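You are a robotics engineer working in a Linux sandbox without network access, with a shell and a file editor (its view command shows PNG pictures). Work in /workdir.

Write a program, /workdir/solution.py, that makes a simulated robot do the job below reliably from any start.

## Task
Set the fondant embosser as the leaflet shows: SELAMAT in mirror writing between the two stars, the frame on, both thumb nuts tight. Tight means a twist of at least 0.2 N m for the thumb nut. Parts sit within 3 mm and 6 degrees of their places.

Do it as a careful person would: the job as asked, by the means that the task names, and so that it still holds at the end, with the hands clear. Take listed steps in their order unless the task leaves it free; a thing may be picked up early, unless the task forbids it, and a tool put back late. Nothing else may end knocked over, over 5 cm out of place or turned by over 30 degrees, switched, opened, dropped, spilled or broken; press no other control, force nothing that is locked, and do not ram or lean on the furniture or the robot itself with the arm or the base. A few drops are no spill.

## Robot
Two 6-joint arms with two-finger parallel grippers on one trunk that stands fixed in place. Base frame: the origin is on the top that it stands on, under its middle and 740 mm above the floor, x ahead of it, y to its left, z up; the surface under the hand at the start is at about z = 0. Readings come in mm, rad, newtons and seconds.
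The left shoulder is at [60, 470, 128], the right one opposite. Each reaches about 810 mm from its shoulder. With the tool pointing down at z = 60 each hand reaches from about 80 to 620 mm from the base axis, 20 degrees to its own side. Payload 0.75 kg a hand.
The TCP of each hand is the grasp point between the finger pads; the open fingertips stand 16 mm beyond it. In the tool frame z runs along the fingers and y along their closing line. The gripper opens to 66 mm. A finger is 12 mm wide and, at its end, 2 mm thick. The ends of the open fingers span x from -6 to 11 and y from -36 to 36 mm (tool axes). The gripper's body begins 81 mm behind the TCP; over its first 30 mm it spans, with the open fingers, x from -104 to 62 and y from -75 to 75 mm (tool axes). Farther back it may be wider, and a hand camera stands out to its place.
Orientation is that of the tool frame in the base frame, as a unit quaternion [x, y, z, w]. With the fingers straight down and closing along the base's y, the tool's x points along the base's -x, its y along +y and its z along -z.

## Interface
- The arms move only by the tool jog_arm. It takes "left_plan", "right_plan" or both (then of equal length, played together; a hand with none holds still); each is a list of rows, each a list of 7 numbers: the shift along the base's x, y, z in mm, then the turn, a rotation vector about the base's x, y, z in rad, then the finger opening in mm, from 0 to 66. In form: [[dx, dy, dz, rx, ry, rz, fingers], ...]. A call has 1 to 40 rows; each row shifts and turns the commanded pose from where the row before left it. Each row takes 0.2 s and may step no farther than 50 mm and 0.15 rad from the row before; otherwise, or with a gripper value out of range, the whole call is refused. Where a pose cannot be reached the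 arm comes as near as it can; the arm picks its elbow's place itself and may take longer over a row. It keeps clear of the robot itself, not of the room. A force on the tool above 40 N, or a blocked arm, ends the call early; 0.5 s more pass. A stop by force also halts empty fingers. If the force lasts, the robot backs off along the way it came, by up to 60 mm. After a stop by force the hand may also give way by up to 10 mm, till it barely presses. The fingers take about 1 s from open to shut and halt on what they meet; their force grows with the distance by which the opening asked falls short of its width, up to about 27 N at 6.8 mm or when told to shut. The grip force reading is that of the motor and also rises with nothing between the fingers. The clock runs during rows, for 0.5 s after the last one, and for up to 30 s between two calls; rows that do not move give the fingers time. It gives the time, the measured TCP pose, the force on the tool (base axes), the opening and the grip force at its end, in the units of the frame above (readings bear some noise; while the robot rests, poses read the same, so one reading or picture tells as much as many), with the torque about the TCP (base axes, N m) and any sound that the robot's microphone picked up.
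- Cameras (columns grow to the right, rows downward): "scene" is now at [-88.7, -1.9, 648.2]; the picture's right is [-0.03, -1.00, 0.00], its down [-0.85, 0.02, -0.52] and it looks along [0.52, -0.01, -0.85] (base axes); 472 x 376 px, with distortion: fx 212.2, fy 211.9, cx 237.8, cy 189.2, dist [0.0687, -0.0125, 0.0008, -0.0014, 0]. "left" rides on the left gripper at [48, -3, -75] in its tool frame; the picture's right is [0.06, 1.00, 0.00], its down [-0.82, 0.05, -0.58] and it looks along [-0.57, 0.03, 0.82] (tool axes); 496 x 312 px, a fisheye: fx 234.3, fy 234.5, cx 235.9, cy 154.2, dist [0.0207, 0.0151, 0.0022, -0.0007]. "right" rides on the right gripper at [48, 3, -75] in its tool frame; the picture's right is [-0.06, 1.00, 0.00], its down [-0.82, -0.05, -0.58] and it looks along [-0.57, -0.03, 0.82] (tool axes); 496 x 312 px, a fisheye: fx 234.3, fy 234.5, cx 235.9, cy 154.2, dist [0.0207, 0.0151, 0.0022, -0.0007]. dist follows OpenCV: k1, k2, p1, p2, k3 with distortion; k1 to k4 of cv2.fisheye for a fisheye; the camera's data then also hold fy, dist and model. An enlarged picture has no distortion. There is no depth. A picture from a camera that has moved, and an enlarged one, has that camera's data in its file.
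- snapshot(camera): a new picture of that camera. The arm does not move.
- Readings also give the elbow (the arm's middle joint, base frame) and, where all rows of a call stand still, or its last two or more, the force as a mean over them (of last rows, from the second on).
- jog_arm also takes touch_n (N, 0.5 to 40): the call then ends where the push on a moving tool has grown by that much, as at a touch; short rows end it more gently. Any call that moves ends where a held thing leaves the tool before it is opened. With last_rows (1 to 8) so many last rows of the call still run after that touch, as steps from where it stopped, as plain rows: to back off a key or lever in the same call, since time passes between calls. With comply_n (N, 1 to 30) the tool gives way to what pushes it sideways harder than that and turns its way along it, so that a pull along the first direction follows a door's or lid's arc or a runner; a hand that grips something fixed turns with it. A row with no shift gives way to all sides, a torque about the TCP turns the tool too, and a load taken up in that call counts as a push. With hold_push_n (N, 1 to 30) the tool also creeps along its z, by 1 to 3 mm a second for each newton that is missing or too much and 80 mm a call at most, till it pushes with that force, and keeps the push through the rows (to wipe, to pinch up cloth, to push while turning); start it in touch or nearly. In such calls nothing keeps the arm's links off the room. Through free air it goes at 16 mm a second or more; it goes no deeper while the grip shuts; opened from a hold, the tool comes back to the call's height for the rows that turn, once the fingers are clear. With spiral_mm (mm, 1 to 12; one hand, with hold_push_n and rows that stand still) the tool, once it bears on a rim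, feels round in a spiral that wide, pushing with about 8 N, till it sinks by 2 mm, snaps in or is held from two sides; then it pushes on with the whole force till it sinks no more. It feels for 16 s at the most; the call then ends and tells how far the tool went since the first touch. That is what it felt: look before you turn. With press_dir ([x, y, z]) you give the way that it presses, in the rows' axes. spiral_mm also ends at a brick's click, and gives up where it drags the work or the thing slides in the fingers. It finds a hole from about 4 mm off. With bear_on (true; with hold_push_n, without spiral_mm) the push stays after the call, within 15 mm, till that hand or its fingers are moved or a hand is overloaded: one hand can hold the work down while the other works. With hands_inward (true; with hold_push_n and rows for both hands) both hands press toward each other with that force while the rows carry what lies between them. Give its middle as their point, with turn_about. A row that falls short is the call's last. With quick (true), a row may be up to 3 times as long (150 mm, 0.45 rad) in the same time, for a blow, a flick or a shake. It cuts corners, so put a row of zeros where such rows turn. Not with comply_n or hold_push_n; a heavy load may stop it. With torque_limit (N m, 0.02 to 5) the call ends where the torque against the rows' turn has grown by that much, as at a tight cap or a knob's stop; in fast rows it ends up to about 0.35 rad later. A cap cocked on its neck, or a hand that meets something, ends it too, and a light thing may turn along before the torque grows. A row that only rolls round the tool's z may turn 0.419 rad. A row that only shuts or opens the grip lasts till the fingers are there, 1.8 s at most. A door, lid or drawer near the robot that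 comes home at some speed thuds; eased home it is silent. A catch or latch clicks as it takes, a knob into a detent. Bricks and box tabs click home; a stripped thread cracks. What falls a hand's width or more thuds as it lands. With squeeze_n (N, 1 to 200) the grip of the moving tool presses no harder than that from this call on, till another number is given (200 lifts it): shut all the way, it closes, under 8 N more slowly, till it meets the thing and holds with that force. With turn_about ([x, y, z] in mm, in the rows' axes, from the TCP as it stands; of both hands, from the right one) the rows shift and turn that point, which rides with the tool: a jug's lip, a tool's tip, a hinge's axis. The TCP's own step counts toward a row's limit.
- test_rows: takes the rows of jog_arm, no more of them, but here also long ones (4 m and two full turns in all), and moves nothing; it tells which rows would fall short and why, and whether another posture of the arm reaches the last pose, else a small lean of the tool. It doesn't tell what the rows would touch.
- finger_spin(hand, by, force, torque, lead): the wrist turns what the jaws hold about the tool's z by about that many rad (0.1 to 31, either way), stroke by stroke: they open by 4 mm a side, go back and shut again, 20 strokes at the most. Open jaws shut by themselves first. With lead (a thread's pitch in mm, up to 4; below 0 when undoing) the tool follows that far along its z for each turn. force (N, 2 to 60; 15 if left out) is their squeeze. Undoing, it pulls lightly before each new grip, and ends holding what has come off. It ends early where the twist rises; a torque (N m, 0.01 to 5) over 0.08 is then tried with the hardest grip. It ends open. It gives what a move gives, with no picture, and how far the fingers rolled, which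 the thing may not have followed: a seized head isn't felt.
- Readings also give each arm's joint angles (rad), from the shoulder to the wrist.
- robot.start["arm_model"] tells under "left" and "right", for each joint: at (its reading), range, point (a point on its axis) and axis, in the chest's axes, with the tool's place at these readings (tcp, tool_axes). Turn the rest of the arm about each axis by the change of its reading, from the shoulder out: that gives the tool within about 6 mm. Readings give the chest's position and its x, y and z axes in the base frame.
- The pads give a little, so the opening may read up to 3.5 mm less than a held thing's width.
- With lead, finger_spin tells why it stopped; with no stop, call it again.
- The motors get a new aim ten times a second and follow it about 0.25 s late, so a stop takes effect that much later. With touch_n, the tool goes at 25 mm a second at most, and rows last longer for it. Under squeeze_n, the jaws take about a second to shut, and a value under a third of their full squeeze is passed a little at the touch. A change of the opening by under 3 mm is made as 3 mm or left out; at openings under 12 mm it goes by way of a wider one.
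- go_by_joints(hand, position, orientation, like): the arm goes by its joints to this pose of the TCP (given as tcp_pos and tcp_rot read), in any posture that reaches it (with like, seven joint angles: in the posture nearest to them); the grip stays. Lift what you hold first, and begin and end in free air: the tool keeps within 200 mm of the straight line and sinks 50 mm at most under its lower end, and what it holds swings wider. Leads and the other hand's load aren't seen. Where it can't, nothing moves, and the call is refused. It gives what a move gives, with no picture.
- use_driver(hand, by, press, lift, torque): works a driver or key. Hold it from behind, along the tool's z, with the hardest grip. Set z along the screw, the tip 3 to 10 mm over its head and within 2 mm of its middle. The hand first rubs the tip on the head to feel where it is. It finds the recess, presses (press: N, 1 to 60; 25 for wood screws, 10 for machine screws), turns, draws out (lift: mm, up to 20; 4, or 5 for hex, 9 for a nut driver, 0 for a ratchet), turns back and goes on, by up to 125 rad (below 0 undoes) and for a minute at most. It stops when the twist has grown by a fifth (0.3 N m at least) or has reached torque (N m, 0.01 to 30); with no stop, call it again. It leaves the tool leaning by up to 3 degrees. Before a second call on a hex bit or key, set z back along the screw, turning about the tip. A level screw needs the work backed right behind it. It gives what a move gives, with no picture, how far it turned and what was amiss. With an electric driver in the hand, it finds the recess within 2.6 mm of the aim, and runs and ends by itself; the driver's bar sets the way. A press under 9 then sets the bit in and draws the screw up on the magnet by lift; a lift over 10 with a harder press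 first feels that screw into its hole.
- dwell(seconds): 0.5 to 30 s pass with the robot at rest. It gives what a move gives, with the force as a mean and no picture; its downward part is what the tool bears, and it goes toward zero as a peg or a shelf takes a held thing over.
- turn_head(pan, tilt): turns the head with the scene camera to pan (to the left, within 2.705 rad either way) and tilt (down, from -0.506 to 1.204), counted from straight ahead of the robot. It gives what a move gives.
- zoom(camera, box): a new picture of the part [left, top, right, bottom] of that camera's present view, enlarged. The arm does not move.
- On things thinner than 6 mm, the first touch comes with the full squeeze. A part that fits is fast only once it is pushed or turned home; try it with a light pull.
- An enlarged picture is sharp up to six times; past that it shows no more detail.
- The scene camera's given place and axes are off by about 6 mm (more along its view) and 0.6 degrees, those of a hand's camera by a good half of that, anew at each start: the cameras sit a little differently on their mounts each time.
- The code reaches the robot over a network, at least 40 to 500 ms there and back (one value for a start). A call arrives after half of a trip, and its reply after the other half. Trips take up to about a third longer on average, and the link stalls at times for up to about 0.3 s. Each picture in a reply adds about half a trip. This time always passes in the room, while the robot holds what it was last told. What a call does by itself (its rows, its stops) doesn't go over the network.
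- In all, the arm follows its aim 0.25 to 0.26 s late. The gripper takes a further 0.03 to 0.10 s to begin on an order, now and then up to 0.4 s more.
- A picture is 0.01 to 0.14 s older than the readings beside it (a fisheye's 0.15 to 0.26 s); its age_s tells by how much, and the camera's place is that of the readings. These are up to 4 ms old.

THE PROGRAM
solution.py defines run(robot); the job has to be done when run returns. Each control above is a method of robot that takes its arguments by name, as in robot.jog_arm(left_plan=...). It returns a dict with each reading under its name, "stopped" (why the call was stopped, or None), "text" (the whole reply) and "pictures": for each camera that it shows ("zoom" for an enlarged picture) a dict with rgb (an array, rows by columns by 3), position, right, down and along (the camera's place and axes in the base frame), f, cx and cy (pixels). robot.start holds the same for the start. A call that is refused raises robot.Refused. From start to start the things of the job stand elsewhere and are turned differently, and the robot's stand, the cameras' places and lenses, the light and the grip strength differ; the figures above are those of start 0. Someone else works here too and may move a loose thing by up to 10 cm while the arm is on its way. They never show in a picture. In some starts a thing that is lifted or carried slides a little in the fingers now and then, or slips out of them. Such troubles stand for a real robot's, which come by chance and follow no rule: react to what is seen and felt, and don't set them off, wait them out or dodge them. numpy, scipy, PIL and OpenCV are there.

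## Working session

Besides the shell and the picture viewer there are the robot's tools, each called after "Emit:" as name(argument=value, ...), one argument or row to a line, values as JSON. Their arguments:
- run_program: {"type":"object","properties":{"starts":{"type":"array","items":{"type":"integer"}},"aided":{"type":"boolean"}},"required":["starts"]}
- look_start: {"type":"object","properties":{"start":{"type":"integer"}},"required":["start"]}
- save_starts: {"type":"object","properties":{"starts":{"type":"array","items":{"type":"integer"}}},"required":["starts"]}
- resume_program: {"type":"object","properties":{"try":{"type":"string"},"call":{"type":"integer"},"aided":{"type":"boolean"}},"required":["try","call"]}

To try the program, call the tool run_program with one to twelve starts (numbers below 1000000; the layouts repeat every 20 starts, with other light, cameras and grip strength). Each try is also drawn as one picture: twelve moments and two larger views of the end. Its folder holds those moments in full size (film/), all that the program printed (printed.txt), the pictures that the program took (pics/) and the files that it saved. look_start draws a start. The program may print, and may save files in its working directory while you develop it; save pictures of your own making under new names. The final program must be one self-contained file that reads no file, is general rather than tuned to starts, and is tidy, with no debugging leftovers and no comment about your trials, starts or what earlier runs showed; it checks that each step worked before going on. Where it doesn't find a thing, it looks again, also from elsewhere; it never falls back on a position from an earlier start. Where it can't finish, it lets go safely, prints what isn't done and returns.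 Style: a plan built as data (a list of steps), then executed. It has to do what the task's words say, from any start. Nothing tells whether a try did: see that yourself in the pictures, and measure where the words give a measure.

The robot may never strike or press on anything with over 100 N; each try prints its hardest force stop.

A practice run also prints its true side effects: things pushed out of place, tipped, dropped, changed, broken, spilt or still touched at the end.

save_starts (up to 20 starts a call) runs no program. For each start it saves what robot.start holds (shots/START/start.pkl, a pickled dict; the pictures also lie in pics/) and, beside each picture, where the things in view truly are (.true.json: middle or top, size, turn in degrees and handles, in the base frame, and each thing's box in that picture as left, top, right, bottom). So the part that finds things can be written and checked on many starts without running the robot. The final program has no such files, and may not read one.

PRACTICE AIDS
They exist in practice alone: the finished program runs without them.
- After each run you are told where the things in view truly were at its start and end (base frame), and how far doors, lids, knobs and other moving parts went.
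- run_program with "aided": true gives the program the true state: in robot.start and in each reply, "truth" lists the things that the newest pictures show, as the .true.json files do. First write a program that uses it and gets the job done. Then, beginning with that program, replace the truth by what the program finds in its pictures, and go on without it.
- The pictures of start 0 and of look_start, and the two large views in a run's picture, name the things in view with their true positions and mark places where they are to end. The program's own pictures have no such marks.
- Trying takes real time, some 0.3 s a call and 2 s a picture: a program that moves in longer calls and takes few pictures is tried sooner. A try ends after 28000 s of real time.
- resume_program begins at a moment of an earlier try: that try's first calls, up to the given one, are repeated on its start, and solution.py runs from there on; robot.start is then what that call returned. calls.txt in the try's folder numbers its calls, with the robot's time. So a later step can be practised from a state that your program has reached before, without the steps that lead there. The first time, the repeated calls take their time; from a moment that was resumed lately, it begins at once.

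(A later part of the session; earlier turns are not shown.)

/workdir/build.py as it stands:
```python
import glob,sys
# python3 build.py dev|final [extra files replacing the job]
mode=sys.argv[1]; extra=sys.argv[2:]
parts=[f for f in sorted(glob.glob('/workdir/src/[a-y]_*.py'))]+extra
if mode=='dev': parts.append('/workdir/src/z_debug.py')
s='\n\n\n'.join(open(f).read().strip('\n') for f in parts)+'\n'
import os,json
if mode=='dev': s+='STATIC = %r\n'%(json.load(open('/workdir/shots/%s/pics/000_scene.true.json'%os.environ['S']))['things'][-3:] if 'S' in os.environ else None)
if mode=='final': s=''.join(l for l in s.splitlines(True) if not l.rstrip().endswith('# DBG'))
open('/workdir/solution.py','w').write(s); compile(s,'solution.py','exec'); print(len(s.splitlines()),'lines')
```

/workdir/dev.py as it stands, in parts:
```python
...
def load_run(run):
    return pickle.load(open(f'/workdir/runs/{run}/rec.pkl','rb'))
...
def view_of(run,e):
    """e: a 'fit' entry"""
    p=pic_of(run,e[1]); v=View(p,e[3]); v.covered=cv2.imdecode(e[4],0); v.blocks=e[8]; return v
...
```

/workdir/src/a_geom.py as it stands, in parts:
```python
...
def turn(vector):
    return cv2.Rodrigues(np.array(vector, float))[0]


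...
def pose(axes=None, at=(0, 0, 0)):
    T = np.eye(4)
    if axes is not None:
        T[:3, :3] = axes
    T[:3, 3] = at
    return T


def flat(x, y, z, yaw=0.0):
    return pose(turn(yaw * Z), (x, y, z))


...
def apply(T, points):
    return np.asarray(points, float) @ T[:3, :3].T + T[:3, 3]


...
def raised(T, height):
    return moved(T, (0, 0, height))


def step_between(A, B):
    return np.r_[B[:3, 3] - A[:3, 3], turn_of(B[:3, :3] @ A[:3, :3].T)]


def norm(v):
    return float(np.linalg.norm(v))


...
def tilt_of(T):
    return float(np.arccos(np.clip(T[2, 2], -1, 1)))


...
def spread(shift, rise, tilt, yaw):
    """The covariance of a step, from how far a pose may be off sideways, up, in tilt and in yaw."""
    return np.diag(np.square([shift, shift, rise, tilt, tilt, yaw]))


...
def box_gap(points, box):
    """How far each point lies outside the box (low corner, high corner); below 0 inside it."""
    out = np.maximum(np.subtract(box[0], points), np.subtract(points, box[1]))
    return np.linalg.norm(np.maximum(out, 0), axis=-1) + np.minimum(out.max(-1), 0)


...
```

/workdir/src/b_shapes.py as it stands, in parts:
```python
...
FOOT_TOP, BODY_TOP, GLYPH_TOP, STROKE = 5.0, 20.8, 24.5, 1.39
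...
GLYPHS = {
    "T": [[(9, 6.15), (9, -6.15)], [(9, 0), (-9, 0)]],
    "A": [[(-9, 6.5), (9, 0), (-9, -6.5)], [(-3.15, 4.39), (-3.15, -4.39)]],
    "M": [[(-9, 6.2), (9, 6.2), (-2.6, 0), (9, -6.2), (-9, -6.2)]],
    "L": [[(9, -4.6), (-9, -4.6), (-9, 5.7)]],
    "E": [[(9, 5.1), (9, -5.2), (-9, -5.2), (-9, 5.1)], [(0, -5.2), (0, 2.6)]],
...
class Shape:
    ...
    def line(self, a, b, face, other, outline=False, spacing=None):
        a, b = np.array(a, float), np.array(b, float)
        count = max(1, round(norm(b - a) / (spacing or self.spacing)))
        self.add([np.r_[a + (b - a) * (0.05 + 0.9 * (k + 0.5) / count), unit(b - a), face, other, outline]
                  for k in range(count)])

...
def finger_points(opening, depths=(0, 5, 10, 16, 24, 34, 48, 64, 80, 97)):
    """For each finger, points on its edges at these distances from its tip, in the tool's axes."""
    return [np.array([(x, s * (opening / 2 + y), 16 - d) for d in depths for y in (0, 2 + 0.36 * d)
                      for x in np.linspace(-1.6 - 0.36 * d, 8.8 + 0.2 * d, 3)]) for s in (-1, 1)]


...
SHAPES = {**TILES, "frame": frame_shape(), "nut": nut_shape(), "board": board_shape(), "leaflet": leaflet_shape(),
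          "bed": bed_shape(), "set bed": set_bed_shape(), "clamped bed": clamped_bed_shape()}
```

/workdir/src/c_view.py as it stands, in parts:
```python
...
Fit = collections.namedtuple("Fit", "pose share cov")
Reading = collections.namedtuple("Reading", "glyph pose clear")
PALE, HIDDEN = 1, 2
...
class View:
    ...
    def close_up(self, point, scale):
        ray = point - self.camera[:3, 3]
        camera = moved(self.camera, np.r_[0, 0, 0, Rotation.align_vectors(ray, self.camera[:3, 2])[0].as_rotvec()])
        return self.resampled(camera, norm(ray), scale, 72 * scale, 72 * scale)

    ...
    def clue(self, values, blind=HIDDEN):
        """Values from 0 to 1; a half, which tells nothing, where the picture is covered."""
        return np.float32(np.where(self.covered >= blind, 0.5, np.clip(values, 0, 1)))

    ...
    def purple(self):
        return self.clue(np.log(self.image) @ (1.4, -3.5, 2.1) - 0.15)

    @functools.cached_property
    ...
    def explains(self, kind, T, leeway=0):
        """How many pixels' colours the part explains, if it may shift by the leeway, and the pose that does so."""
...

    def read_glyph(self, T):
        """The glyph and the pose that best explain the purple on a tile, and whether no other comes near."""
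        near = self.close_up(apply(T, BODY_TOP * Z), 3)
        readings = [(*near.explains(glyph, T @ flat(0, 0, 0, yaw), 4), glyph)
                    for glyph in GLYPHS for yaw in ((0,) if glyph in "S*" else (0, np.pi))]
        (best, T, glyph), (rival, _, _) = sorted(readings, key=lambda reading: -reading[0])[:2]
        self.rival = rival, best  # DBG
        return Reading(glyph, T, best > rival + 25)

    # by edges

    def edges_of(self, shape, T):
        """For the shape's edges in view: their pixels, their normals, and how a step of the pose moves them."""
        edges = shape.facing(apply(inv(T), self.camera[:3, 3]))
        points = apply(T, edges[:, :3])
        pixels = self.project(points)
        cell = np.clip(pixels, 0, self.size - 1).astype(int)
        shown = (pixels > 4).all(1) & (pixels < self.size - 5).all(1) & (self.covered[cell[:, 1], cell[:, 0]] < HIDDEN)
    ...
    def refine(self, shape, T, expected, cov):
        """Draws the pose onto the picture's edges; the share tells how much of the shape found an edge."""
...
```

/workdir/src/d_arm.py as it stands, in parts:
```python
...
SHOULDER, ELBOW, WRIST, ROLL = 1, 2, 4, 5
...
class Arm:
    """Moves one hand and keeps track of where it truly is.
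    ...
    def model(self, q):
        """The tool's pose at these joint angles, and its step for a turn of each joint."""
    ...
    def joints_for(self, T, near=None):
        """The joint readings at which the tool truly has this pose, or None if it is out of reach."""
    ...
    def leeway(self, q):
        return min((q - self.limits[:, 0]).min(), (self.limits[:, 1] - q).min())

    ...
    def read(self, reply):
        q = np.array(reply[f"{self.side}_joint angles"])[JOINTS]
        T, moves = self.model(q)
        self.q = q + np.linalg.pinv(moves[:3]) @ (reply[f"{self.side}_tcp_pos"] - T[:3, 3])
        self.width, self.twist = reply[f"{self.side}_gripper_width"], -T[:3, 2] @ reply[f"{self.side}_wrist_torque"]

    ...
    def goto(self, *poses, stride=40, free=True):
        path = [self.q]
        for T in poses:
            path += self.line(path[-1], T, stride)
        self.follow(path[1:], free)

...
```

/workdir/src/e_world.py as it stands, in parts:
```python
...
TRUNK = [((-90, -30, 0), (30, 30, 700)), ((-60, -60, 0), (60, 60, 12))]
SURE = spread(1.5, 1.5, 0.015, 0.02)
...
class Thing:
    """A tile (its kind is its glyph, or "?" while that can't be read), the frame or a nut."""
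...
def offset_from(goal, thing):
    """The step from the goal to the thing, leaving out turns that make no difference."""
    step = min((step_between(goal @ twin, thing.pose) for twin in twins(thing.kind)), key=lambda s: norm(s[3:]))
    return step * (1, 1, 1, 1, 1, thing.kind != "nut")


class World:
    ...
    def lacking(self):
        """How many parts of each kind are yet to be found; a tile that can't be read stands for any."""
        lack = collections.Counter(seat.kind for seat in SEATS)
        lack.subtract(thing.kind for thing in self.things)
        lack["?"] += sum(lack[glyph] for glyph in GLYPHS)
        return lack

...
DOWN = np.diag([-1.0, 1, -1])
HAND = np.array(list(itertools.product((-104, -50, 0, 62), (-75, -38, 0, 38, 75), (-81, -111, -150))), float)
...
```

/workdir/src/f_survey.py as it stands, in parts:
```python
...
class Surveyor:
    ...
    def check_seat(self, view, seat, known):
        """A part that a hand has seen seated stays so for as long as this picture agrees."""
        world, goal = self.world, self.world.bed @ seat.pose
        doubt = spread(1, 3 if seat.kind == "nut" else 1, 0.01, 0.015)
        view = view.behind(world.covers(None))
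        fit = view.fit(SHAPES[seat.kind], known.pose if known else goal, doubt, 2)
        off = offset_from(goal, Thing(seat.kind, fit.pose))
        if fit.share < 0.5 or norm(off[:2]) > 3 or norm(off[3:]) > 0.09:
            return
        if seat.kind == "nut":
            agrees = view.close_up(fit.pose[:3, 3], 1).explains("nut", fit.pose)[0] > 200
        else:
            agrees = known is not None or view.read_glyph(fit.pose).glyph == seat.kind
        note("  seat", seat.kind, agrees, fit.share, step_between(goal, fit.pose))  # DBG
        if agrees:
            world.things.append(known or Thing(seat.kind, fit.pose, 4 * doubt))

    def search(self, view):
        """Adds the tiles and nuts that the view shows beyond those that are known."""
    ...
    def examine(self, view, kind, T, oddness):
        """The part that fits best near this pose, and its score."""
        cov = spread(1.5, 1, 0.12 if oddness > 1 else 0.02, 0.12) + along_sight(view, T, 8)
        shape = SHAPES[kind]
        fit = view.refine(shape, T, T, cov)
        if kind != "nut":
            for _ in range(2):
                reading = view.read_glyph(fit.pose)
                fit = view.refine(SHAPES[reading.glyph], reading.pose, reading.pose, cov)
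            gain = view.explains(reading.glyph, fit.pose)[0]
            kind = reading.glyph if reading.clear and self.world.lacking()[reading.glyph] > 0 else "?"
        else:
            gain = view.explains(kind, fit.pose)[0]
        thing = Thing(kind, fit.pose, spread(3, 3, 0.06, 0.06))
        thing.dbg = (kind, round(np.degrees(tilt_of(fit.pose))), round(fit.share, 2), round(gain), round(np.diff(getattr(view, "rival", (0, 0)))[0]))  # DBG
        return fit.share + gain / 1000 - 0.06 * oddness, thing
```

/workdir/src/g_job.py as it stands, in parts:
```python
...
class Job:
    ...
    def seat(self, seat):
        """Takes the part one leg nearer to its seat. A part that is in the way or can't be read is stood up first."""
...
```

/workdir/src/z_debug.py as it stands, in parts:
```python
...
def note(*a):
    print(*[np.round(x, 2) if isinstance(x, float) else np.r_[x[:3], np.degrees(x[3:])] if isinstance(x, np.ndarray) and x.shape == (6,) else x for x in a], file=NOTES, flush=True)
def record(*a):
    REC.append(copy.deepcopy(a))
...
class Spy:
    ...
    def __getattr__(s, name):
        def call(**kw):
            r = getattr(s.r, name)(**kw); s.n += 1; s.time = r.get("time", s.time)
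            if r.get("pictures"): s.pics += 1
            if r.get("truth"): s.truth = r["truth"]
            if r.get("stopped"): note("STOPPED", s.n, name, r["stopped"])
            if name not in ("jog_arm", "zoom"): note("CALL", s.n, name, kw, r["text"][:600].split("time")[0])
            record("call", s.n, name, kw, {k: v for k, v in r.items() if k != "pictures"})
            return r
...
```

```bash
cd /workdir; grep -v "^CALL\|no ik" runs/033_start6/notes.txt | sed 's/np.float64//g; s/right hand would fall short://; s/the arm would meet the robot.s body/BODY/; s/another posture of the arm reaches the last pose/other/; s/[()]//g' | cut -c1-150
```

```text
130 -40 0 wrist r 259 [1.05, 0.13, 2.45, 0.0, 1.27, -0.0] 8  row 8 row 8: BODY; short by 70.0 mm and 0.0 rad; other
130 -40 90 wrist r 259 [1.05, 0.13, 2.45, -0.0, 1.27, -1.57] 23  row 23 row 23: BODY; short by 55.0 mm and 0.0 rad; no clear posture reaches the last 
130 -40 270 wrist r 259 [1.05, 0.13, 2.45, 0.0, 1.27, 1.57] 9  row 9 row 9: BODY; short by 59.0 mm and 0.0 rad; no clear posture reaches the last pose
130 -25 0 wrist r 215 [1.05, -0.09, 2.58, 0.0, 1.09, -0.0] 8 every row is in reach
130 -25 90 wrist r 215 [1.05, -0.09, 2.58, -0.0, 1.09, -1.57] 23  row 23 row 23: BODY; short by 64.0 mm and 0.0 rad; no clear posture reaches the last
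130 -25 270 wrist r 215 [1.05, -0.09, 2.58, 0.0, 1.09, 1.57] 9  row 9 row 9: BODY; short by 70.0 mm and 0.0 rad; no clear posture reaches the last pos
130 -12 0 wrist r 172 [1.05, -0.28, 2.7, 0.0, 0.93, -0.0] 8 every row is in reach
130 -12 90 wrist r 172 [1.05, -0.28, 2.7, -0.0, 0.93, -1.57] 23  row 23 row 23: BODY; short by 72.0 mm and 0.0 rad; no clear posture reaches the last 
130 -12 270 wrist r 172 [1.05, -0.28, 2.7, 0.0, 0.93, 1.57] 9  row 9 row 9: BODY; short by 78.0 mm and 0.0 rad; no clear posture reaches the last pose
130 0 0 wrist r 130 [1.05, -0.47, 2.82, 0.0, 0.8, -0.0] 8  row 8 row 8: BODY; short by 31.0 mm and 0.0 rad; no clear posture reaches the last pose fro
130 0 90 wrist r 130 [1.05, -0.47, 2.82, -0.0, 0.79, -1.57] 23  row 23 row 23: BODY; short by 79.0 mm and 0.0 rad; no clear posture reaches the last p
130 0 270 wrist r 130 [1.05, -0.47, 2.82, 0.0, 0.79, 1.57] 9  row 9 row 9: BODY; short by 81.0 mm and 0.0 rad; no clear posture reaches the last pose 
150 -40 0 wrist r 279 [1.05, 0.17, 2.37, 0.0, 1.29, -0.0] 8 every row is in reach
150 -40 90 wrist r 279 [1.05, 0.17, 2.37, -0.0, 1.29, -1.57] 23  row 23 row 23: BODY; short by 51.0 mm and 0.0 rad; no clear posture reaches the last 
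150 -40 270 wrist r 279 [1.05, 0.17, 2.37, 0.0, 1.29, 1.57] 9  row 9 row 9: BODY; short by 52.0 mm and 0.0 rad; other
150 -25 0 wrist r 235 [1.05, -0.03, 2.51, 0.0, 1.1, -0.0] 8 every row is in reach
150 -25 90 wrist r 235 [1.05, -0.03, 2.51, -0.0, 1.1, -1.57] 23  row 23 row 23: BODY; short by 62.0 mm and 0.0 rad; no clear posture reaches the last 
150 -25 270 wrist r 235 [1.05, -0.03, 2.51, 0.0, 1.1, 1.57] 9  row 9 row 9: BODY; short by 64.0 mm and 0.0 rad; no clear posture reaches the last pose
150 -12 0 wrist r 192 [1.05, -0.21, 2.64, 0.0, 0.93, -0.0] 8 every row is in reach
150 -12 90 wrist r 192 [1.05, -0.21, 2.64, -0.0, 0.93, -1.57] 23  row 23 row 23: BODY; short by 72.0 mm and 0.0 rad; no clear posture reaches the last
150 -12 270 wrist r 192 [1.05, -0.21, 2.64, 0.0, 0.93, 1.57] 9  row 9 row 9: BODY; short by 72.0 mm and 0.0 rad; no clear posture reaches the last pos
150 0 0 wrist r 150 [1.05, -0.39, 2.76, 0.0, 0.77, -0.0] 8 every row is in reach
150 0 90 wrist r 150 [1.05, -0.39, 2.76, -0.0, 0.76, -1.57] 23  row 23 row 23: BODY; short by 74.0 mm and 0.0 rad; no clear posture reaches the last p
150 0 270 wrist r 150 [1.05, -0.39, 2.76, 0.0, 0.76, 1.57] 9  row 9 row 9: BODY; short by 73.0 mm and 0.0 rad; no clear posture reaches the last pose 
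150 25 0 wrist r 65 [1.05, -0.76, 3.03, -0.0, 0.44, -0.0] 8  row 8 row 8: BODY; short by 44.0 mm and 0.0 rad; no clear posture reaches the last pose f
150 25 90 wrist r 65 [1.05, -0.76, 3.03, -0.0, 0.44, -1.57] 23  row 23 row 23: BODY; short by 80.0 mm and 0.0 rad; no clear posture reaches the last p
150 25 270 wrist r 65 [1.05, -0.76, 3.03, 0.0, 0.44, 1.57] 9  row 9 row 9: BODY; short by 81.0 mm and 0.0 rad; no clear posture reaches the last pose 
170 -40 0 wrist r 299 [1.05, 0.22, 2.3, 0.0, 1.33, -0.0] 8 every row is in reach
170 -40 90 wrist r 299 [1.05, 0.22, 2.3, -0.0, 1.32, -1.57] 23 every row is in reach
170 -40 270 wrist r 299 [1.05, 0.22, 2.3, 0.0, 1.32, 1.57] 9 every row is in reach
170 -25 0 wrist r 255 [1.05, 0.02, 2.44, 0.0, 1.12, -0.0] 8 every row is in reach
170 -25 90 wrist r 255 [1.05, 0.02, 2.44, -0.0, 1.12, -1.57] 23 every row is in reach
170 -25 270 wrist r 255 [1.05, 0.02, 2.44, 0.0, 1.12, 1.57] 9 every row is in reach
170 -12 0 wrist r 212 [1.05, -0.15, 2.57, 0.0, 0.93, -0.0] 8 every row is in reach
170 -12 90 wrist r 212 [1.05, -0.15, 2.57, -0.0, 0.93, -1.57] 23 every row is in reach
170 -12 270 wrist r 212 [1.05, -0.15, 2.57, 0.0, 0.93, 1.57] 9 every row is in reach
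170 0 0 wrist r 170 [1.05, -0.31, 2.7, 0.0, 0.75, -0.0] 8 every row is in reach
170 0 90 wrist r 170 [1.05, -0.31, 2.7, -0.0, 0.75, -1.57] 23  row 23 row 23: BODY; short by 28.0 mm and 0.0 rad; no clear posture reaches the last po
170 0 270 wrist r 170 [1.05, -0.31, 2.7, 0.0, 0.75, 1.57] 9  row 9 row 9: BODY; short by 32.0 mm and 0.0 rad; no clear posture reaches the last pose f
170 25 0 wrist r 85 [1.05, -0.62, 2.98, -0.0, 0.34, -0.0] 8  row 8 row 8: BODY; short by 25.0 mm and 0.0 rad; no clear posture reaches the last pose f
170 25 90 wrist r 85 [1.05, -0.62, 2.98, -0.0, 0.34, -1.57] 23  row 23 row 23: BODY; short by 62.0 mm and 0.0 rad; no clear posture reaches the last p
170 25 270 wrist r 85 [1.05, -0.62, 2.98, 0.0, 0.34, 1.57] 9  row 9 row 9: BODY; short by 65.0 mm and 0.0 rad; no clear posture reaches the last pose 
200 -40 0 wrist r 329 [1.05, 0.28, 2.18, 0.0, 1.37, -0.0] 8 every row is in reach
200 -40 90 wrist r 329 [1.05, 0.28, 2.18, -0.0, 1.37, -1.57] 23 every row is in reach
200 -40 270 wrist r 329 [1.05, 0.28, 2.18, 0.0, 1.37, 1.57] 9 every row is in reach
200 -25 0 wrist r 285 [1.05, 0.1, 2.33, 0.0, 1.15, -0.0] 8 every row is in reach
200 -25 90 wrist r 285 [1.05, 0.1, 2.33, -0.0, 1.15, -1.57] 23 every row is in reach
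200 -25 270 wrist r 285 [1.05, 0.1, 2.33, 0.0, 1.15, 1.57] 9 every row is in reach
200 -12 0 wrist r 242 [1.05, -0.06, 2.47, 0.0, 0.94, -0.0] 8 every row is in reach
200 -12 90 wrist r 242 [1.05, -0.06, 2.47, -0.0, 0.94, -1.57] 23 every row is in reach
200 -12 270 wrist r 242 [1.05, -0.06, 2.47, 0.0, 0.94, 1.57] 9 every row is in reach
200 0 0 wrist r 200 [1.05, -0.2, 2.61, 0.0, 0.74, -0.0] 8 every row is in reach
200 0 90 wrist r 200 [1.05, -0.2, 2.61, -0.0, 0.74, -1.57] 23 every row is in reach
200 0 270 wrist r 200 [1.05, -0.2, 2.61, 0.0, 0.74, 1.57] 9 every row is in reach
200 25 0 wrist r 115 [1.05, -0.45, 2.9, 0.0, 0.26, -0.0] 8  row 8 row 8: BODY; short by 16.0 mm and 0.0 rad; no clear posture reaches the last pose fr
200 25 90 wrist r 115 [1.05, -0.45, 2.9, -0.0, 0.25, -1.57] 23  row 23 row 23: BODY; short by 27.0 mm and 0.0 rad; no clear posture reaches the last p
200 25 270 wrist r 115 [1.05, -0.45, 2.9, 0.0, 0.25, 1.57] 9  row 9 row 9: BODY; short by 31.0 mm and 0.0 rad; no clear posture reaches the last pose 
230 -40 0 wrist r 359 [1.05, 0.35, 2.06, 0.0, 1.43, -0.0] 8 every row is in reach
230 -40 90 wrist r 359 [1.05, 0.35, 2.06, -0.0, 1.43, -1.57] 23 every row is in reach
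230 -40 270 wrist r 359 [1.05, 0.35, 2.06, 0.0, 1.43, 1.57] 9 every row is in reach
230 -25 0 wrist r 315 [1.05, 0.17, 2.22, 0.0, 1.18, -0.0] 8 every row is in reach
230 -25 90 wrist r 315 [1.05, 0.17, 2.22, -0.0, 1.18, -1.57] 23 every row is in reach
230 -25 270 wrist r 315 [1.05, 0.17, 2.22, 0.0, 1.18, 1.57] 9 every row is in reach
230 -12 0 wrist r 272 [1.05, 0.02, 2.37, 0.0, 0.96, -0.0] 8 every row is in reach
230 -12 90 wrist r 272 [1.05, 0.02, 2.37, -0.0, 0.96, -1.57] 23 every row is in reach
230 -12 270 wrist r 272 [1.05, 0.02, 2.37, 0.0, 0.96, 1.57] 9 every row is in reach
230 0 0 wrist r 230 [1.05, -0.11, 2.51, 0.0, 0.74, -0.0] 8 every row is in reach
230 0 90 wrist r 230 [1.05, -0.11, 2.51, -0.0, 0.74, -1.57] 23 every row is in reach
230 0 270 wrist r 230 [1.05, -0.11, 2.51, 0.0, 0.74, 1.57] 9 every row is in reach
230 25 0 wrist r 145 [1.05, -0.32, 2.81, 0.0, 0.22, -0.0] 8 every row is in reach
230 25 90 wrist r 145 [1.05, -0.32, 2.81, -0.0, 0.22, -1.57] 23 every row is in reach
230 25 270 wrist r 145 [1.05, -0.32, 2.81, 0.0, 0.22, 1.57] 9 every row is in reach
```

```bash
cd /workdir; cat > tmp/job_reach.py <<'E'
def run(robot):
    arm = Arm(robot, "right"); other = Arm(robot, "left")
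    other.goto(flat(300, 390, 300) @ pose(DOWN))
    arm.goto(flat(250, -300, 150) @ pose(DOWN))
    base = arm.pivots[0]
    rng = np.random.default_rng(1)
    n = 0
    while n < 650:
        if n < 480:
            az, r = rng.uniform(0, 1.6), rng.uniform(130, 250)
            at = (base[0] + r * np.cos(az), base[1] + r * np.sin(az), rng.choice([12, 12, 28, 90]))
        else:
            at = (rng.uniform(100, 220), rng.uniform(-250, 100), 12)
        d = rng.uniform(0, 2 * np.pi); tilt = rng.choice([0, 0.3, 0.44, 0.7, 0.87])
        T = pose(turn(d * Z) @ turn(tilt * rng.choice([-1, 1]) * Y) @ DOWN, at)
        q = arm.joints_for(T)
        if q is None or q[WRIST] < 0.3 or arm.leeway(q) < 0.12 or apply(T, HAND)[:, 2].min() < 5: continue
        try:
            path = arm.line(arm.q, raised(T, 120), 150) + arm.line(arm.joints_for(raised(T, 120)), T, 60)
        except Exception:
            continue
        rows, last = [], arm.model(arm.aim)[0]
        for P in (arm.model(p)[0] for p in path):
            rows.append([*step_between(last, P).tolist(), 38]); last = P
        try:
            rep = robot.test_rows(right_plan=rows)
        except robot.Refused as e:
            note("refused", e); continue
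        n += 1
        record("reach", T, q, len(rows), rep["text"])
E
python3 build.py dev tmp/job_reach.py; sed -i 's/if name not in ("jog_arm", "zoom"): note/if name not in ("jog_arm", "zoom", "test_rows"): note/' src/z_debug.py; python3 build.py dev tmp/job_reach.py
```

```text
1789 lines
1789 lines
```

Emit:
run_program(
  starts=[6],
  aided=true,
)

```text
start 6: the program ran to its end; ended at 142 s after 654 calls; force stops 0; side effects: none; picture: runs/034_start6/film.png
truly, at the start (base frame, mm): star tile middle [230.0, 154.0, 26.0], turned 67.0 degrees; letter t tile middle [143.0, -322.0, 10.0], turned -145.0 degrees; letter a tile middle [372.0, 154.0, 26.0], turned 105.0 degrees; letter m tile middle [368.0, -247.0, 26.0], turned -173.0 degrees; letter a tile middle [145.0, 161.0, 10.0], turned 52.0 degrees; letter l tile middle [228.0, -359.0, 26.0], turned -70.0 degrees; letter e tile middle [460.0, 203.0, 26.0], turned -29.0 degrees; letter s tile middle [333.0, 302.0, 26.0], turned -75.0 degrees; star tile middle [316.0, -333.0, 26.0], turned -138.0 degrees; clamp frame middle [425.0, -35.0, 28.0], turned -90.0 degrees; thumb nut middle [425.0, -245.0, 24.0], turned 180.0 degrees; thumb nut middle [425.0, -310.0, 24.0], turned 180.0 degrees; embosser bed middle [305.0, -35.0, 34.0], turned -90.0 degrees; embosser work board middle [325.0, -35.0, 12.0], turned -90.0 degrees; fondant embosser leaflet middle [628.0, -102.0, 133.0], turned -86.0 degrees
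truly, at the end (base frame, mm): star tile middle [230.0, 154.0, 26.0], turned 67.0 degrees; letter t tile middle [143.0, -322.0, 10.0], turned -145.0 degrees; letter a tile middle [372.0, 154.0, 26.0], turned 105.0 degrees; letter m tile middle [368.0, -247.0, 26.0], turned -173.0 degrees; letter a tile middle [145.0, 161.0, 10.0], turned 52.0 degrees; letter l tile middle [228.0, -359.0, 26.0], turned -70.0 degrees; letter e tile middle [460.0, 203.0, 26.0], turned -29.0 degrees; letter s tile middle [333.0, 302.0, 26.0], turned -75.0 degrees; star tile middle [316.0, -333.0, 26.0], turned -138.0 degrees; clamp frame middle [425.0, -35.0, 28.0], turned -90.0 degrees; thumb nut middle [425.0, -245.0, 24.0], turned 180.0 degrees; thumb nut middle [425.0, -310.0, 24.0], turned 180.0 degrees; embosser bed middle [305.0, -35.0, 34.0], turned -90.0 degrees; embosser work board middle [325.0, -35.0, 12.0], turned -90.0 degrees; fondant embosser leaflet middle [628.0, -102.0, 133.0], turned -86.0 degrees
calls 652 pictures 0 cpu 20
```

```bash
cd /workdir/tmp; cat > t2.py <<'E'
from common import *
import re, matplotlib
E
cat > t2.py <<'E'
from common import *
import re
R=[e for e in load_run('034_start6') if e[0]=='reach']
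base=np.array([60,-470,0])
S=[]
for _,T,q,n,txt in R:
    bad='short' in txt
    last=bad and re.search(r'\b%d\b'%n,txt.split('(')[0]) is not None
    m=re.search(r'short by ([\d.]+) mm and ([\d.]+)',txt)
    S.append((T,q,bad,last,txt))
print(len(S),sum(s[2] for s in S[:480]),sum(s[2] for s in S[480:]))
print(collections.Counter(re.sub(r'[\d.]+','#',s[4].split('(')[1].split(';')[0]) for s in S if s[2]))
F=np.vstack(finger_points(38))
def rad(p): return np.linalg.norm((p-base)[:,:2],axis=1)
rows=[]
for T,q,bad,last,txt in S[:480]:
    h=apply(T,HAND); f=apply(T,F)
    rows.append((rad(T[None,:3,3])[0],rad(f).min(),rad(h).min(),q[2],q[4],T[2,3],bad))
rows=np.array(rows)
for name,k in (('tcp r',0),('finger r',1),('hand r',2),('elbow',3)):
    for z in (12,28,90):
        s=rows[rows[:,5]==z]; print(name,z,'bad range',s[s[:,6]==1][:,k].min(initial=999).round(1),s[s[:,6]==1][:,k].max(initial=0).round(2),' good range',s[s[:,6]==0][:,k].min().round(1),s[s[:,6]==0][:,k].max().round(2))
# fit cylinder pair
best=[]
H=[np.vstack([apply(s[0],HAND),apply(s[0],F)]) for s in S[:480]]
for R1 in range(70,150,5):
  for H1 in range(0,160,20):
    for R2 in range(40,R1+1,10):
      pred=np.array([(((rad(p)<R1)&(p[:,2]<H1))|(rad(p)<R2)).any() for p in H]); bad=rows[:,6]==1
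      best.append((int((bad&~pred).sum()),int((~bad&pred).sum()),R1,H1,R2))
print(sorted(best,key=lambda b:5*b[0]+b[1])[:8]); print(sorted([b for b in best if b[0]==0],key=lambda b:b[1])[:4])
for T,q,bad,last,txt in S[480:]:
    g=min(box_gap(apply(T,HAND),b).min() for b in TRUNK)
    if bad and g>10: print(T[:3,3],q,round(g),txt[28:130])
E
python3 t2.py
```

```text
650 122 5
Counter({"row #: the arm would meet the robot's body": 126, 'row #: the arm is stretched': 1})
tcp r 12 bad range 131.5 247.88  good range 150.5 249.66
tcp r 28 bad range 129.8 215.99  good range 135.6 249.84
tcp r 90 bad range 130.1 152.92  good range 130.3 249.16
finger r 12 bad range 48.5 154.28  good range 105.4 224.4
finger r 28 bad range 45.5 127.74  good range 102.5 226.03
finger r 90 bad range 47.8 95.68  good range 52.4 224.24
hand r 12 bad range 16.2 121.0  good range 44.8 216.36
hand r 28 bad range 13.5 104.46  good range 36.5 208.15
hand r 90 bad range 0.4 75.06  good range 21.5 210.23
elbow 12 bad range 2.5 2.97  good range 2.0 2.91
elbow 28 bad range 2.4 2.98  good range 2.1 2.93
elbow 90 bad range 2.5 2.95  good range 1.9 2.87
[(2, 46, 125, 80, 40), (5, 35, 120, 80, 40), (6, 31, 130, 60, 40), (4, 41, 130, 60, 50), (0, 61, 130, 80, 40), (1, 56, 145, 40, 60), (4, 42, 140, 40, 60), (2, 53, 125, 80, 50)]
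[(0, 61, 130, 80, 40), (0, 68, 130, 80, 50), (0, 72, 130, 80, 60), (0, 79, 135, 80, 40)]
[123.78  94.47  12.  ] [ 1.46  0.91  0.85 -0.    1.39 -1.35] 24  row 20 (row 20: the arm is stretched; short by 3.0 mm and 0.017 rad; another posture of the arm reach
```

```bash
cd /workdir; cat tmp/s2.py; sed -n 1,24p src/b_shapes.py; sed -n 84,119p src/b_shapes.py; ls runs | tr '\n' ' '
```

```text
from common import *
for k in map(int,sys.argv[1:]):
    run=RUNS[k]; v,d=pano(run); w=World(); S=Surveyor(None,w); t=time.time()
    print(run); S.read_scene(v); compare(w,d['truth'],d['first'][-3]); print(time.time()-t)
# ---------------------------------------------------------------- what the parts look like

TEXT = "SELAMAT"
ROW = f"*{TEXT[::-1]}*"
BOARD_TOP = 14.0
PITCH, POCKET_FLOOR, PLATE_TOP = 24.6, 12.0, 16.0
STUD_Y, STUD_TOP = 138.4, 41.0
FOOT_TOP, BODY_TOP, GLYPH_TOP, STROKE = 5.0, 20.8, 24.5, 1.39
FRAME_TOP, NUT_TOP = 8.0, 20.0
FRAME_LEVEL = POCKET_FLOOR + FOOT_TOP
NUT_LEVEL = FRAME_LEVEL + FRAME_TOP

S_HALF = [(6.4, 5.5), (9, 3.05), (9, -3.05), (5.8, -5.5), (1.8, -4.3)]
GLYPHS = {
    "T": [[(9, 6.15), (9, -6.15)], [(9, 0), (-9, 0)]],
    "A": [[(-9, 6.5), (9, 0), (-9, -6.5)], [(-3.15, 4.39), (-3.15, -4.39)]],
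    "M": [[(-9, 6.2), (9, 6.2), (-2.6, 0), (9, -6.2), (-9, -6.2)]],
    "L": [[(9, -4.6), (-9, -4.6), (-9, 5.7)]],
    "E": [[(9, 5.1), (9, -5.2), (-9, -5.2), (-9, 5.1)], [(0, -5.2), (0, 2.6)]],
    "S": [S_HALF + [(-x, -y) for x, y in S_HALF[::-1]]],
    "*": [[(6.73, 0), (-6.73, 0)], [(3.37, 5.83), (-3.37, -5.83)], [(3.37, -5.83), (-3.37, 5.83)]],
}



class TileShape(Shape):
    """The origin is under the foot's middle, x runs toward the glyph's head."""

    def __init__(self, glyph):
        super().__init__(2.5, 1.05)
        self.boxes = [self.block(17, 10.5, 0, FOOT_TOP - 0.15)]
        self.rounding = 1.65
        self.boxes += [self.block(13, 10.45, FOOT_TOP - 0.15, BODY_TOP)]
        self.rounding, self.bounds = 0, ((-17, -10, 0), (17, 10, GLYPH_TOP))
        self.strokes = 1.01 * np.array([line[k:k + 2] for line in GLYPHS.get(glyph, []) for k in range(len(line) - 1)])
        self.ink, self.solids, bars = np.zeros((300, 300), np.uint8), [corners(box) * 0.97 for box in self.boxes], []
        for a, b in self.strokes:
            cv2.line(self.ink, *(tuple(np.round(p * 10 + 150).astype(int).tolist()) for p in (a, b)), 1,
                     round(20 * STROKE) - 4)
            along = unit(np.r_[b - a, 0])
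            side = np.cross(Z, along)
            bars.append([np.r_[p, z] + s * side + 0.7 * t * along
                         for p, t in ((a, -1), (b, 1)) for s in (-1.1, 1.1) for z in (BODY_TOP, GLYPH_TOP)])
            rim = [(p, s * side) for p in np.linspace(a, b, 2 + round(norm(b - a) / 3)) for s in (-1, 1)]
            rim += [(p, turn(u * Z) @ along * s) for p, s in ((a, -1), (b, 1)) for u in (-0.6, 0.6)]
            self.add([np.r_[np.r_[p, z] + STROKE * out, np.cross(Z, out), face, out, 0]
                      for p, out in rim for z, face in ((GLYPH_TOP, Z), (BODY_TOP, out))])
        self.edges = self.edges[~self.inked(self.edges[:, :3], 0.1)]
        self.bars = np.array(bars or [corners(((-9, -6.5, BODY_TOP), (9, 6.5, GLYPH_TOP)))])

    def inked(self, points, extra=0.0):
        cell = np.clip(np.round(points[..., :2] * 10 + 150).astype(int), 0, 299)
        level = np.abs(points[..., 2] - (BODY_TOP + GLYPH_TOP) / 2) < (GLYPH_TOP - BODY_TOP) / 2 + extra
        return level & (self.ink[cell[..., 1], cell[..., 0]] > 0)

    def hidden(self, eye, points):
        rays = points + unit(eye - points) * np.array([0.6, 1.3, 2.2, 3.3, 4.8, 6.8, 9.3, 12])[:, None, None]
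        return super().hidden(eye, points) | self.inked(rays).any(0)


002_start1 003_start0 004_start10 004_start14 004_start15 004_start17 004_start18 004_start3 004_start5 004_start6 004_start7 004_start8 005_start0 006_start0 007_start0 008_start1 008_start2 008_start4 008_start7 009_start0 009_start4 010_start0 010_start1 011_start0 011_start2 012_start0 012_start2 013_start1 013_start4 014_start1 015_start1 015_start2 016_start2 017_start2 018_start2 019_start2 020_start2 021_start2 022_start2 023_start2 024_start2 025_start2 026_start2 027_start23 027_start25 027_start26 027_start27 027_start28 027_start30 027_start34 027_start37 028_start2 029_start2 030_start2 031_start23 031_start25 031_start26 031_start27 031_start30 031_start37 032_start0 032_start3 032_start5 032_start6 033_start6 034_start6 
```

```bash
cd /workdir; python3 - <<'E'
import re
p='src/c_view.py'; s=open(p).read()
s=s.replace('''Reading = collections.namedtuple("Reading", "glyph pose clear")''','''Reading = collections.namedtuple("Reading", "score kind pose")''')
s=s.replace('''        return self.clue(np.log(self.image) @ (1.4, -3.5, 2.1) - 0.15)
''','''        """Where glare washes the colour out, less of it counts as much."""
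        glare = 1 + np.clip((self.image[..., 0] - 200) / 20, 0, 3)
        return self.clue(glare * (np.log(self.image) @ (1.4, -3.5, 2.1) - 0.15))
''')
a=s.index('    def read_glyph'); b=s.index('    # by edges')
s=s[:a]+'''    def rate(self, kind, T, cov):
        """How well a small part near this pose suits both the edges and the colours."""
        fit = self.refine(SHAPES[kind], T, T, cov)
        return Reading(fit.share + self.close_up(apply(T, 14 * Z), 2).explains(kind, fit.pose)[0] / 1000, kind, fit.pose)

    def read_glyph(self, T, cov, count=12):
        """The best reading of a tile out of so many that suit its colours, and whether no other comes near."""
        near = self.close_up(apply(T, BODY_TOP * Z), 3)
        guesses = sorted(((*near.explains(glyph, T @ flat(0, 0, 0, yaw), 4), glyph) for glyph in GLYPHS
                          for yaw in ((0,) if glyph in "S*" else (0, np.pi))), key=lambda guess: -guess[0])
        best, rival, *_ = sorted((self.rate(glyph, T, cov) for _, T, glyph in guesses[:count]), key=lambda r: -r.score)
        self.rival = rival.score, best.score  # DBG
        return best, best.score > rival.score + 0.05

'''+s[b:]
open(p,'w').write(s)
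p='src/f_survey.py'; s=open(p).read()
a=s.index('        shape = SHAPES[kind]\n        fit = view.refine(shape, T, T, cov)')
s=s[:a]+'''        reading = view.rate(kind, T, cov)
        if kind != "nut":
            reading, clear = view.read_glyph(reading.pose, cov, 3)
            kind = reading.kind if clear and self.world.lacking()[reading.kind] > 0 else "?"
        thing = Thing(kind, reading.pose, spread(3, 3, 0.06, 0.06))
        thing.dbg = (kind, round(np.degrees(tilt_of(thing.pose))), round(reading.score, 2), round(100 * np.diff(getattr(view, "rival", (0, 0)))[0]))  # DBG
        return reading.score - 0.06 * oddness, thing
'''
s=s.replace('view.read_glyph(fit.pose).glyph == seat.kind','view.read_glyph(fit.pose, doubt, 3)[0].kind == seat.kind')
open(p,'w').write(s)
E
cat > tmp/t3.py <<'E'
from common import *
for run in sys.argv[1:]:
    R=load_run(run); last=-9; out=[]
    notes=open(f'/workdir/runs/{run}/notes.txt').read().splitlines()
    ns=[int(notes[i-1].split()[2]) for i,l in enumerate(notes) if l.startswith('  read')]
    for n in ns:
        e=[e for e in R if e[0]=='fit' and e[1]==n][0]
        v=view_of(run,e); v.blocks=[]; t=time.time()
        r,clear=v.read_glyph(e[7][0],SURE)
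        rot=np.degrees(norm(offset_from(r.pose,Thing(r.kind,e[7][0]))[3:]))
        out.append(f"{n}:{e[2]}>{r.kind}{'!' if rot>30 else ''} {r.score:.2f}/{np.diff(v.rival)[0]:.2f}")
    print(run,out,time.time()-t)
E
cd tmp; python3 t3.py 032_start0 032_start3 032_start5 032_start6 & python3 s2.py 0 1 2 3 | grep -v "peak\|^board\|^bed\|^frame"; wait
```

```text
032_start0 ['46:*>* 0.97/0.41', '72:T>T 1.38/0.27', '95:A>A 1.04/0.40', '126:M>M 0.87/0.17', '169:M>M 0.94/0.16', '212:M>M 0.86/0.16', '237:A>A 1.01/0.37', '266:L>L 0.92/0.24', '289:E>E 1.00/0.20', '311:S>S 1.01/0.33', '331:S>S 1.02/0.35', '353:*>* 1.08/0.35'] 0.19109606742858887
032_start3 ['38:*>* 1.11/0.40', '63:T>T 0.89/0.22', '89:T>T 1.08/0.28', '113:A>A 1.50/0.39', '131:M>M 1.54/0.24', '158:A>A 1.19/0.39', '176:L>L 1.11/0.21', '199:E>E 1.12/0.18', '222:?>S 1.57/0.05', '243:?>S 1.19/0.33', '246:S>S 1.10/0.32', '269:*>* 1.18/0.27'] 0.19848251342773438
032_start5 ['38:*>* 1.08/0.41', '57:T>T 1.15/0.25', '76:A>A 1.17/0.43', '104:M>M 1.46/0.22', '128:A>A 1.25/0.34', '131:A>A 1.19/0.41', '165:L>L 1.41/0.25', '192:E>E 1.16/0.15', '218:S>S 1.15/0.34', '236:S>S 1.29/0.29', '256:*>* 1.48/0.41'] 0.2201225757598877
032_start6 ['38:*>* 1.47/0.39', '64:?>L! 1.54/0.00', '240:?>L 1.37/0.01'] 0.319439172744751
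029_start2
  seat * True 0.77 [-0.32  0.02 -0.05 -0.16 -0.02 -0.4 ]
  seat T True 0.75 [ 0.39 -0.47  0.25  0.01 -0.03 -0.11]
  seat A True 0.71 [ 0.43 -0.53  0.17  0.36 -0.01  0.25]
  seat M True 0.8 [-0.36 -0.54 -0.19 -0.02 -0.06  0.25]
  seat A True 0.79 [-0.08 -0.49  0.01 -0.02 -0.07 -0.1 ]
  seat L True 0.79 [-0.24 -0.18 -0.06  0.13 -0.17 -0.05]
  seat E True 0.8 [-0.01 -0.05  0.13 -0.17 -0.1  -0.38]
  seat S True 0.77 [ 0.09 -0.29  0.26  0.09 -0.03 -0.11]
  seat * True 0.79 [-0.33 -0.22 -0.11  0.21 -0.1   0.03]
  found nut 1.4 ('nut', 0, 1.4, 0)
  found nut 1.39 ('nut', 0, 1.39, 0)
  COMPARE 12 things; []
7.063256740570068
030_start2
  seat * True 0.68 [-0.55  0.29 -0.23 -0.01 -0.06 -0.05]
  seat T True 0.75 [ 0.58 -0.33  0.24  0.09  0.    0.02]
  seat A True 0.78 [ 0.28 -0.59  0.09  0.11 -0.03  0.28]
  seat M True 0.71 [ 0.13 -0.25 -0.12  0.16 -0.07  0.28]
  seat A True 0.78 [ 0.4  -0.43  0.04  0.06 -0.09 -0.04]
  seat L True 0.77 [ 0.49 -0.25  0.16  0.1   0.07  0.13]
  seat E True 0.79 [ 0.08 -0.17 -0.03 -0.16 -0.1  -0.19]
  seat S True 0.76 [ 0.14 -0.29  0.15  0.12 -0.08  0.16]
  seat * True 0.71 [-0.57 -0.22 -0.29  0.1  -0.09  0.1 ]
  found nut 1.38 ('nut', 0, 1.38, 0)
  found nut 1.39 ('nut', 0, 1.39, 0)
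  COMPARE 12 things; []
6.211683988571167
031_start23
  found nut 1.37 ('nut', 0, 1.37, 0)
  found nut 1.4 ('nut', 0, 1.4, 0)
  found M 1.57 ('M', 1, 1.57, 11)
  found A 1.62 ('A', 0, 1.62, 22)
  found * 1.57 ('*', 1, 1.57, 28)
  found * 1.26 ('*', 1, 1.26, 28) ('?', 180, 0.89, 0) ('*', 4, 1.27, 28)
  found T 1.55 ('?', 0, 1.02, 1) ('?', 91, 1.07, 0) ('T', 32, 1.67, 16)
  found E 1.41 ('E', 0, 1.41, 12)
  found A 1.44 ('A', 1, 1.44, 27)
  found L 1.31 ('L', 2, 1.31, 20) ('?', 179, 1.05, 0) ('L', 4, 1.33, 20)
  found ? 0.97 ('?', 2, 0.68, 4) ('?', 89, 1.03, 0) ('?', 133, 1.05, 0)
  COMPARE 12 things; ['T->T e=[-2.98  0.33  0.54] dyaw=-5 tilt=33-1', 'S->? e=[ 2.85 -1.14  0.34] dyaw=0 tilt=90-1']
24.575363159179688
031_start25
  found nut 1.37 ('nut', 0, 1.37, 0)
  found nut 1.35 ('nut', 0, 1.35, 0)
  found A 1.71 ('A', 0, 1.71, 22)
  found M 1.73 ('M', 2, 1.73, 11)
  found * 1.72 ('*', 1, 1.72, 27)
  found L 1.64 ('L', 1, 1.64, 15)
  found S 1.46 ('S', 0, 1.46, 24)
  found E 1.45 ('E', 0, 1.45, 14)
  found * 1.48 ('*', 2, 1.48, 27)
  found A 1.52 ('?', 2, 1.09, 4) ('?', 179, 1.16, 0) ('A', 31, 1.64, 31)
  found T 1.63 ('T', 1, 1.63, 26)
  COMPARE 12 things; []
12.332043170928955
```

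```bash
cd /workdir/tmp; cat > t4.py <<'E'
from common import *
st=pickle.load(open('/workdir/shots/6/start.pkl','rb'))
class Rb: start=st
arms={s:Arm(Rb,s) for s in('left','right')}
for run in ('032_start0','032_start3','032_start5'):
    M=[]
    for e in load_run(run):
        if e[0]=='move' and e[-1]:
            a=arms[e[1]]; m=step_between(a.model(e[6])[0],a.model(e[3])[0]); M.append((norm(m[:3]),norm(m[3:])))
    M=np.array(M); print(run,len(M),np.sort(M[:,0])[-6:],np.sort(M[:,1])[-6:]*57.3)
E
python3 t4.py; grep -n "seat the S" -A22 /workdir/runs/032_start0/notes.txt | cut -c1-150 | head -40
```

```text
032_start0 255 [4.07 4.4  5.06 5.08 5.21 5.85] [0.67 0.67 0.68 0.84 1.43 1.53]
032_start3 310 [ 5.73  6.31  7.1   7.41  8.13 10.43] [1.03 1.09 1.25 1.26 1.36 1.62]
032_start5 421 [5.98 6.2  6.5  7.06 7.6  7.97] [1.13 1.17 1.19 1.26 1.35 1.4 ]
255:STEP seat the S in pocket 8 308 586.6
256-leg S left False [368.78 275.59  13.94] tilt 0.53 [220.   0.  14.] lean 0.0 26
257-  see S 311 0.8 [ 0.8  -1.89 -0.02 -1.39  0.27 -0.32]
258-  read S True
259-  see S 313 0.81 [-0.19  0.02 -0.62  0.11  0.1  -0.04]
260-  settle 1 0.6 [ 0.76 -0.    0.24 -0.2  -0.36  0.08]
261-  settle 3 1.1 [ 0.11  1.08 -0.68  0.08  0.19 -0.12]
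262-  width 24.8
263-  see S 323 0.8 [-0.3   0.17  0.35  0.07 -0.13 -0.05]
264-  settle 0 0.53 [-1.36  1.1  -3.11  0.    0.   -0.12]
265-  see S 328 0.78 [-0.04 -0.01  1.03 -0.81  0.15 -0.08]
266:STEP seat the S in pocket 8 328 637.2
267-leg S right True [221.12  -0.35  15.03] tilt 0.83 [ 308.44 -106.52   26.  ] lean 0.0 26
268-  see S 331 0.75 [ 0.23  0.43 -0.98  2.42  0.05 -0.04]
269-  read S True
270-  see S 333 0.79 [-0.04 -0.25  0.16  0.31  0.09  0.17]
271-  settle 1 0.2 [ 0.09  0.31  2.36  0.44 -0.25 -0.16]
272-  settle 3 0.76 [ 0.69  1.56  0.88  0.67 -0.31  0.14]
273-  width 24.8
274-  see S 343 0.78 [ 0.22  0.31  1.26 -0.21 -0.29 -0.12]
275-  bed 343 0.79 [ 0.04 -0.25 -0.26  0.02  0.3   0.02]
276-  OFF [-0.17  2.86 32.64 -0.06 -0.09 -0.03] 32.68
277-  see S 345 0.8 [-0.08  0.11 -0.32 -0.15  0.13 -0.22]
278-  bed 345 0.81 [ 0.16  0.12  0.12 -0.05  0.4   0.03]
279-  OFF [-0.03 -0.84  9.43 -0.25  0.25  0.01] 9.55
280-  settle 1 0.92 [-0.39 -0.1  -2.6  -0.02 -0.18  0.07]
281-  see S 348 0.79 [ 0.12 -0.12  0.62 -0.1  -0.18  0.06]
282-  bed 348 0.81 [ 0.27  0.23 -0.48 -0.08  0.4  -0.01]
283-  OFF [-0.28 -0.46  0.47 -0.62  0.49 -0.07] 0.72
284-  see S 350 0.78 [-0.16  0.01 -0.31  1.27  0.06  0.12]
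285-  bed 350 0.79 [ 0.33 -0.03 -0.25  0.06  0.24 -0.08]
286-  SEATED [ 0.04 -0.52  0.32  0.79  0.39 -0.  ]
287-STEP seat the * in pocket 9 350 674.0
288-leg * right True [ 372.26 -283.41   14.1 ] tilt 1.56 [ 308.88 -131.17   26.  ] lean 0.0 26
```

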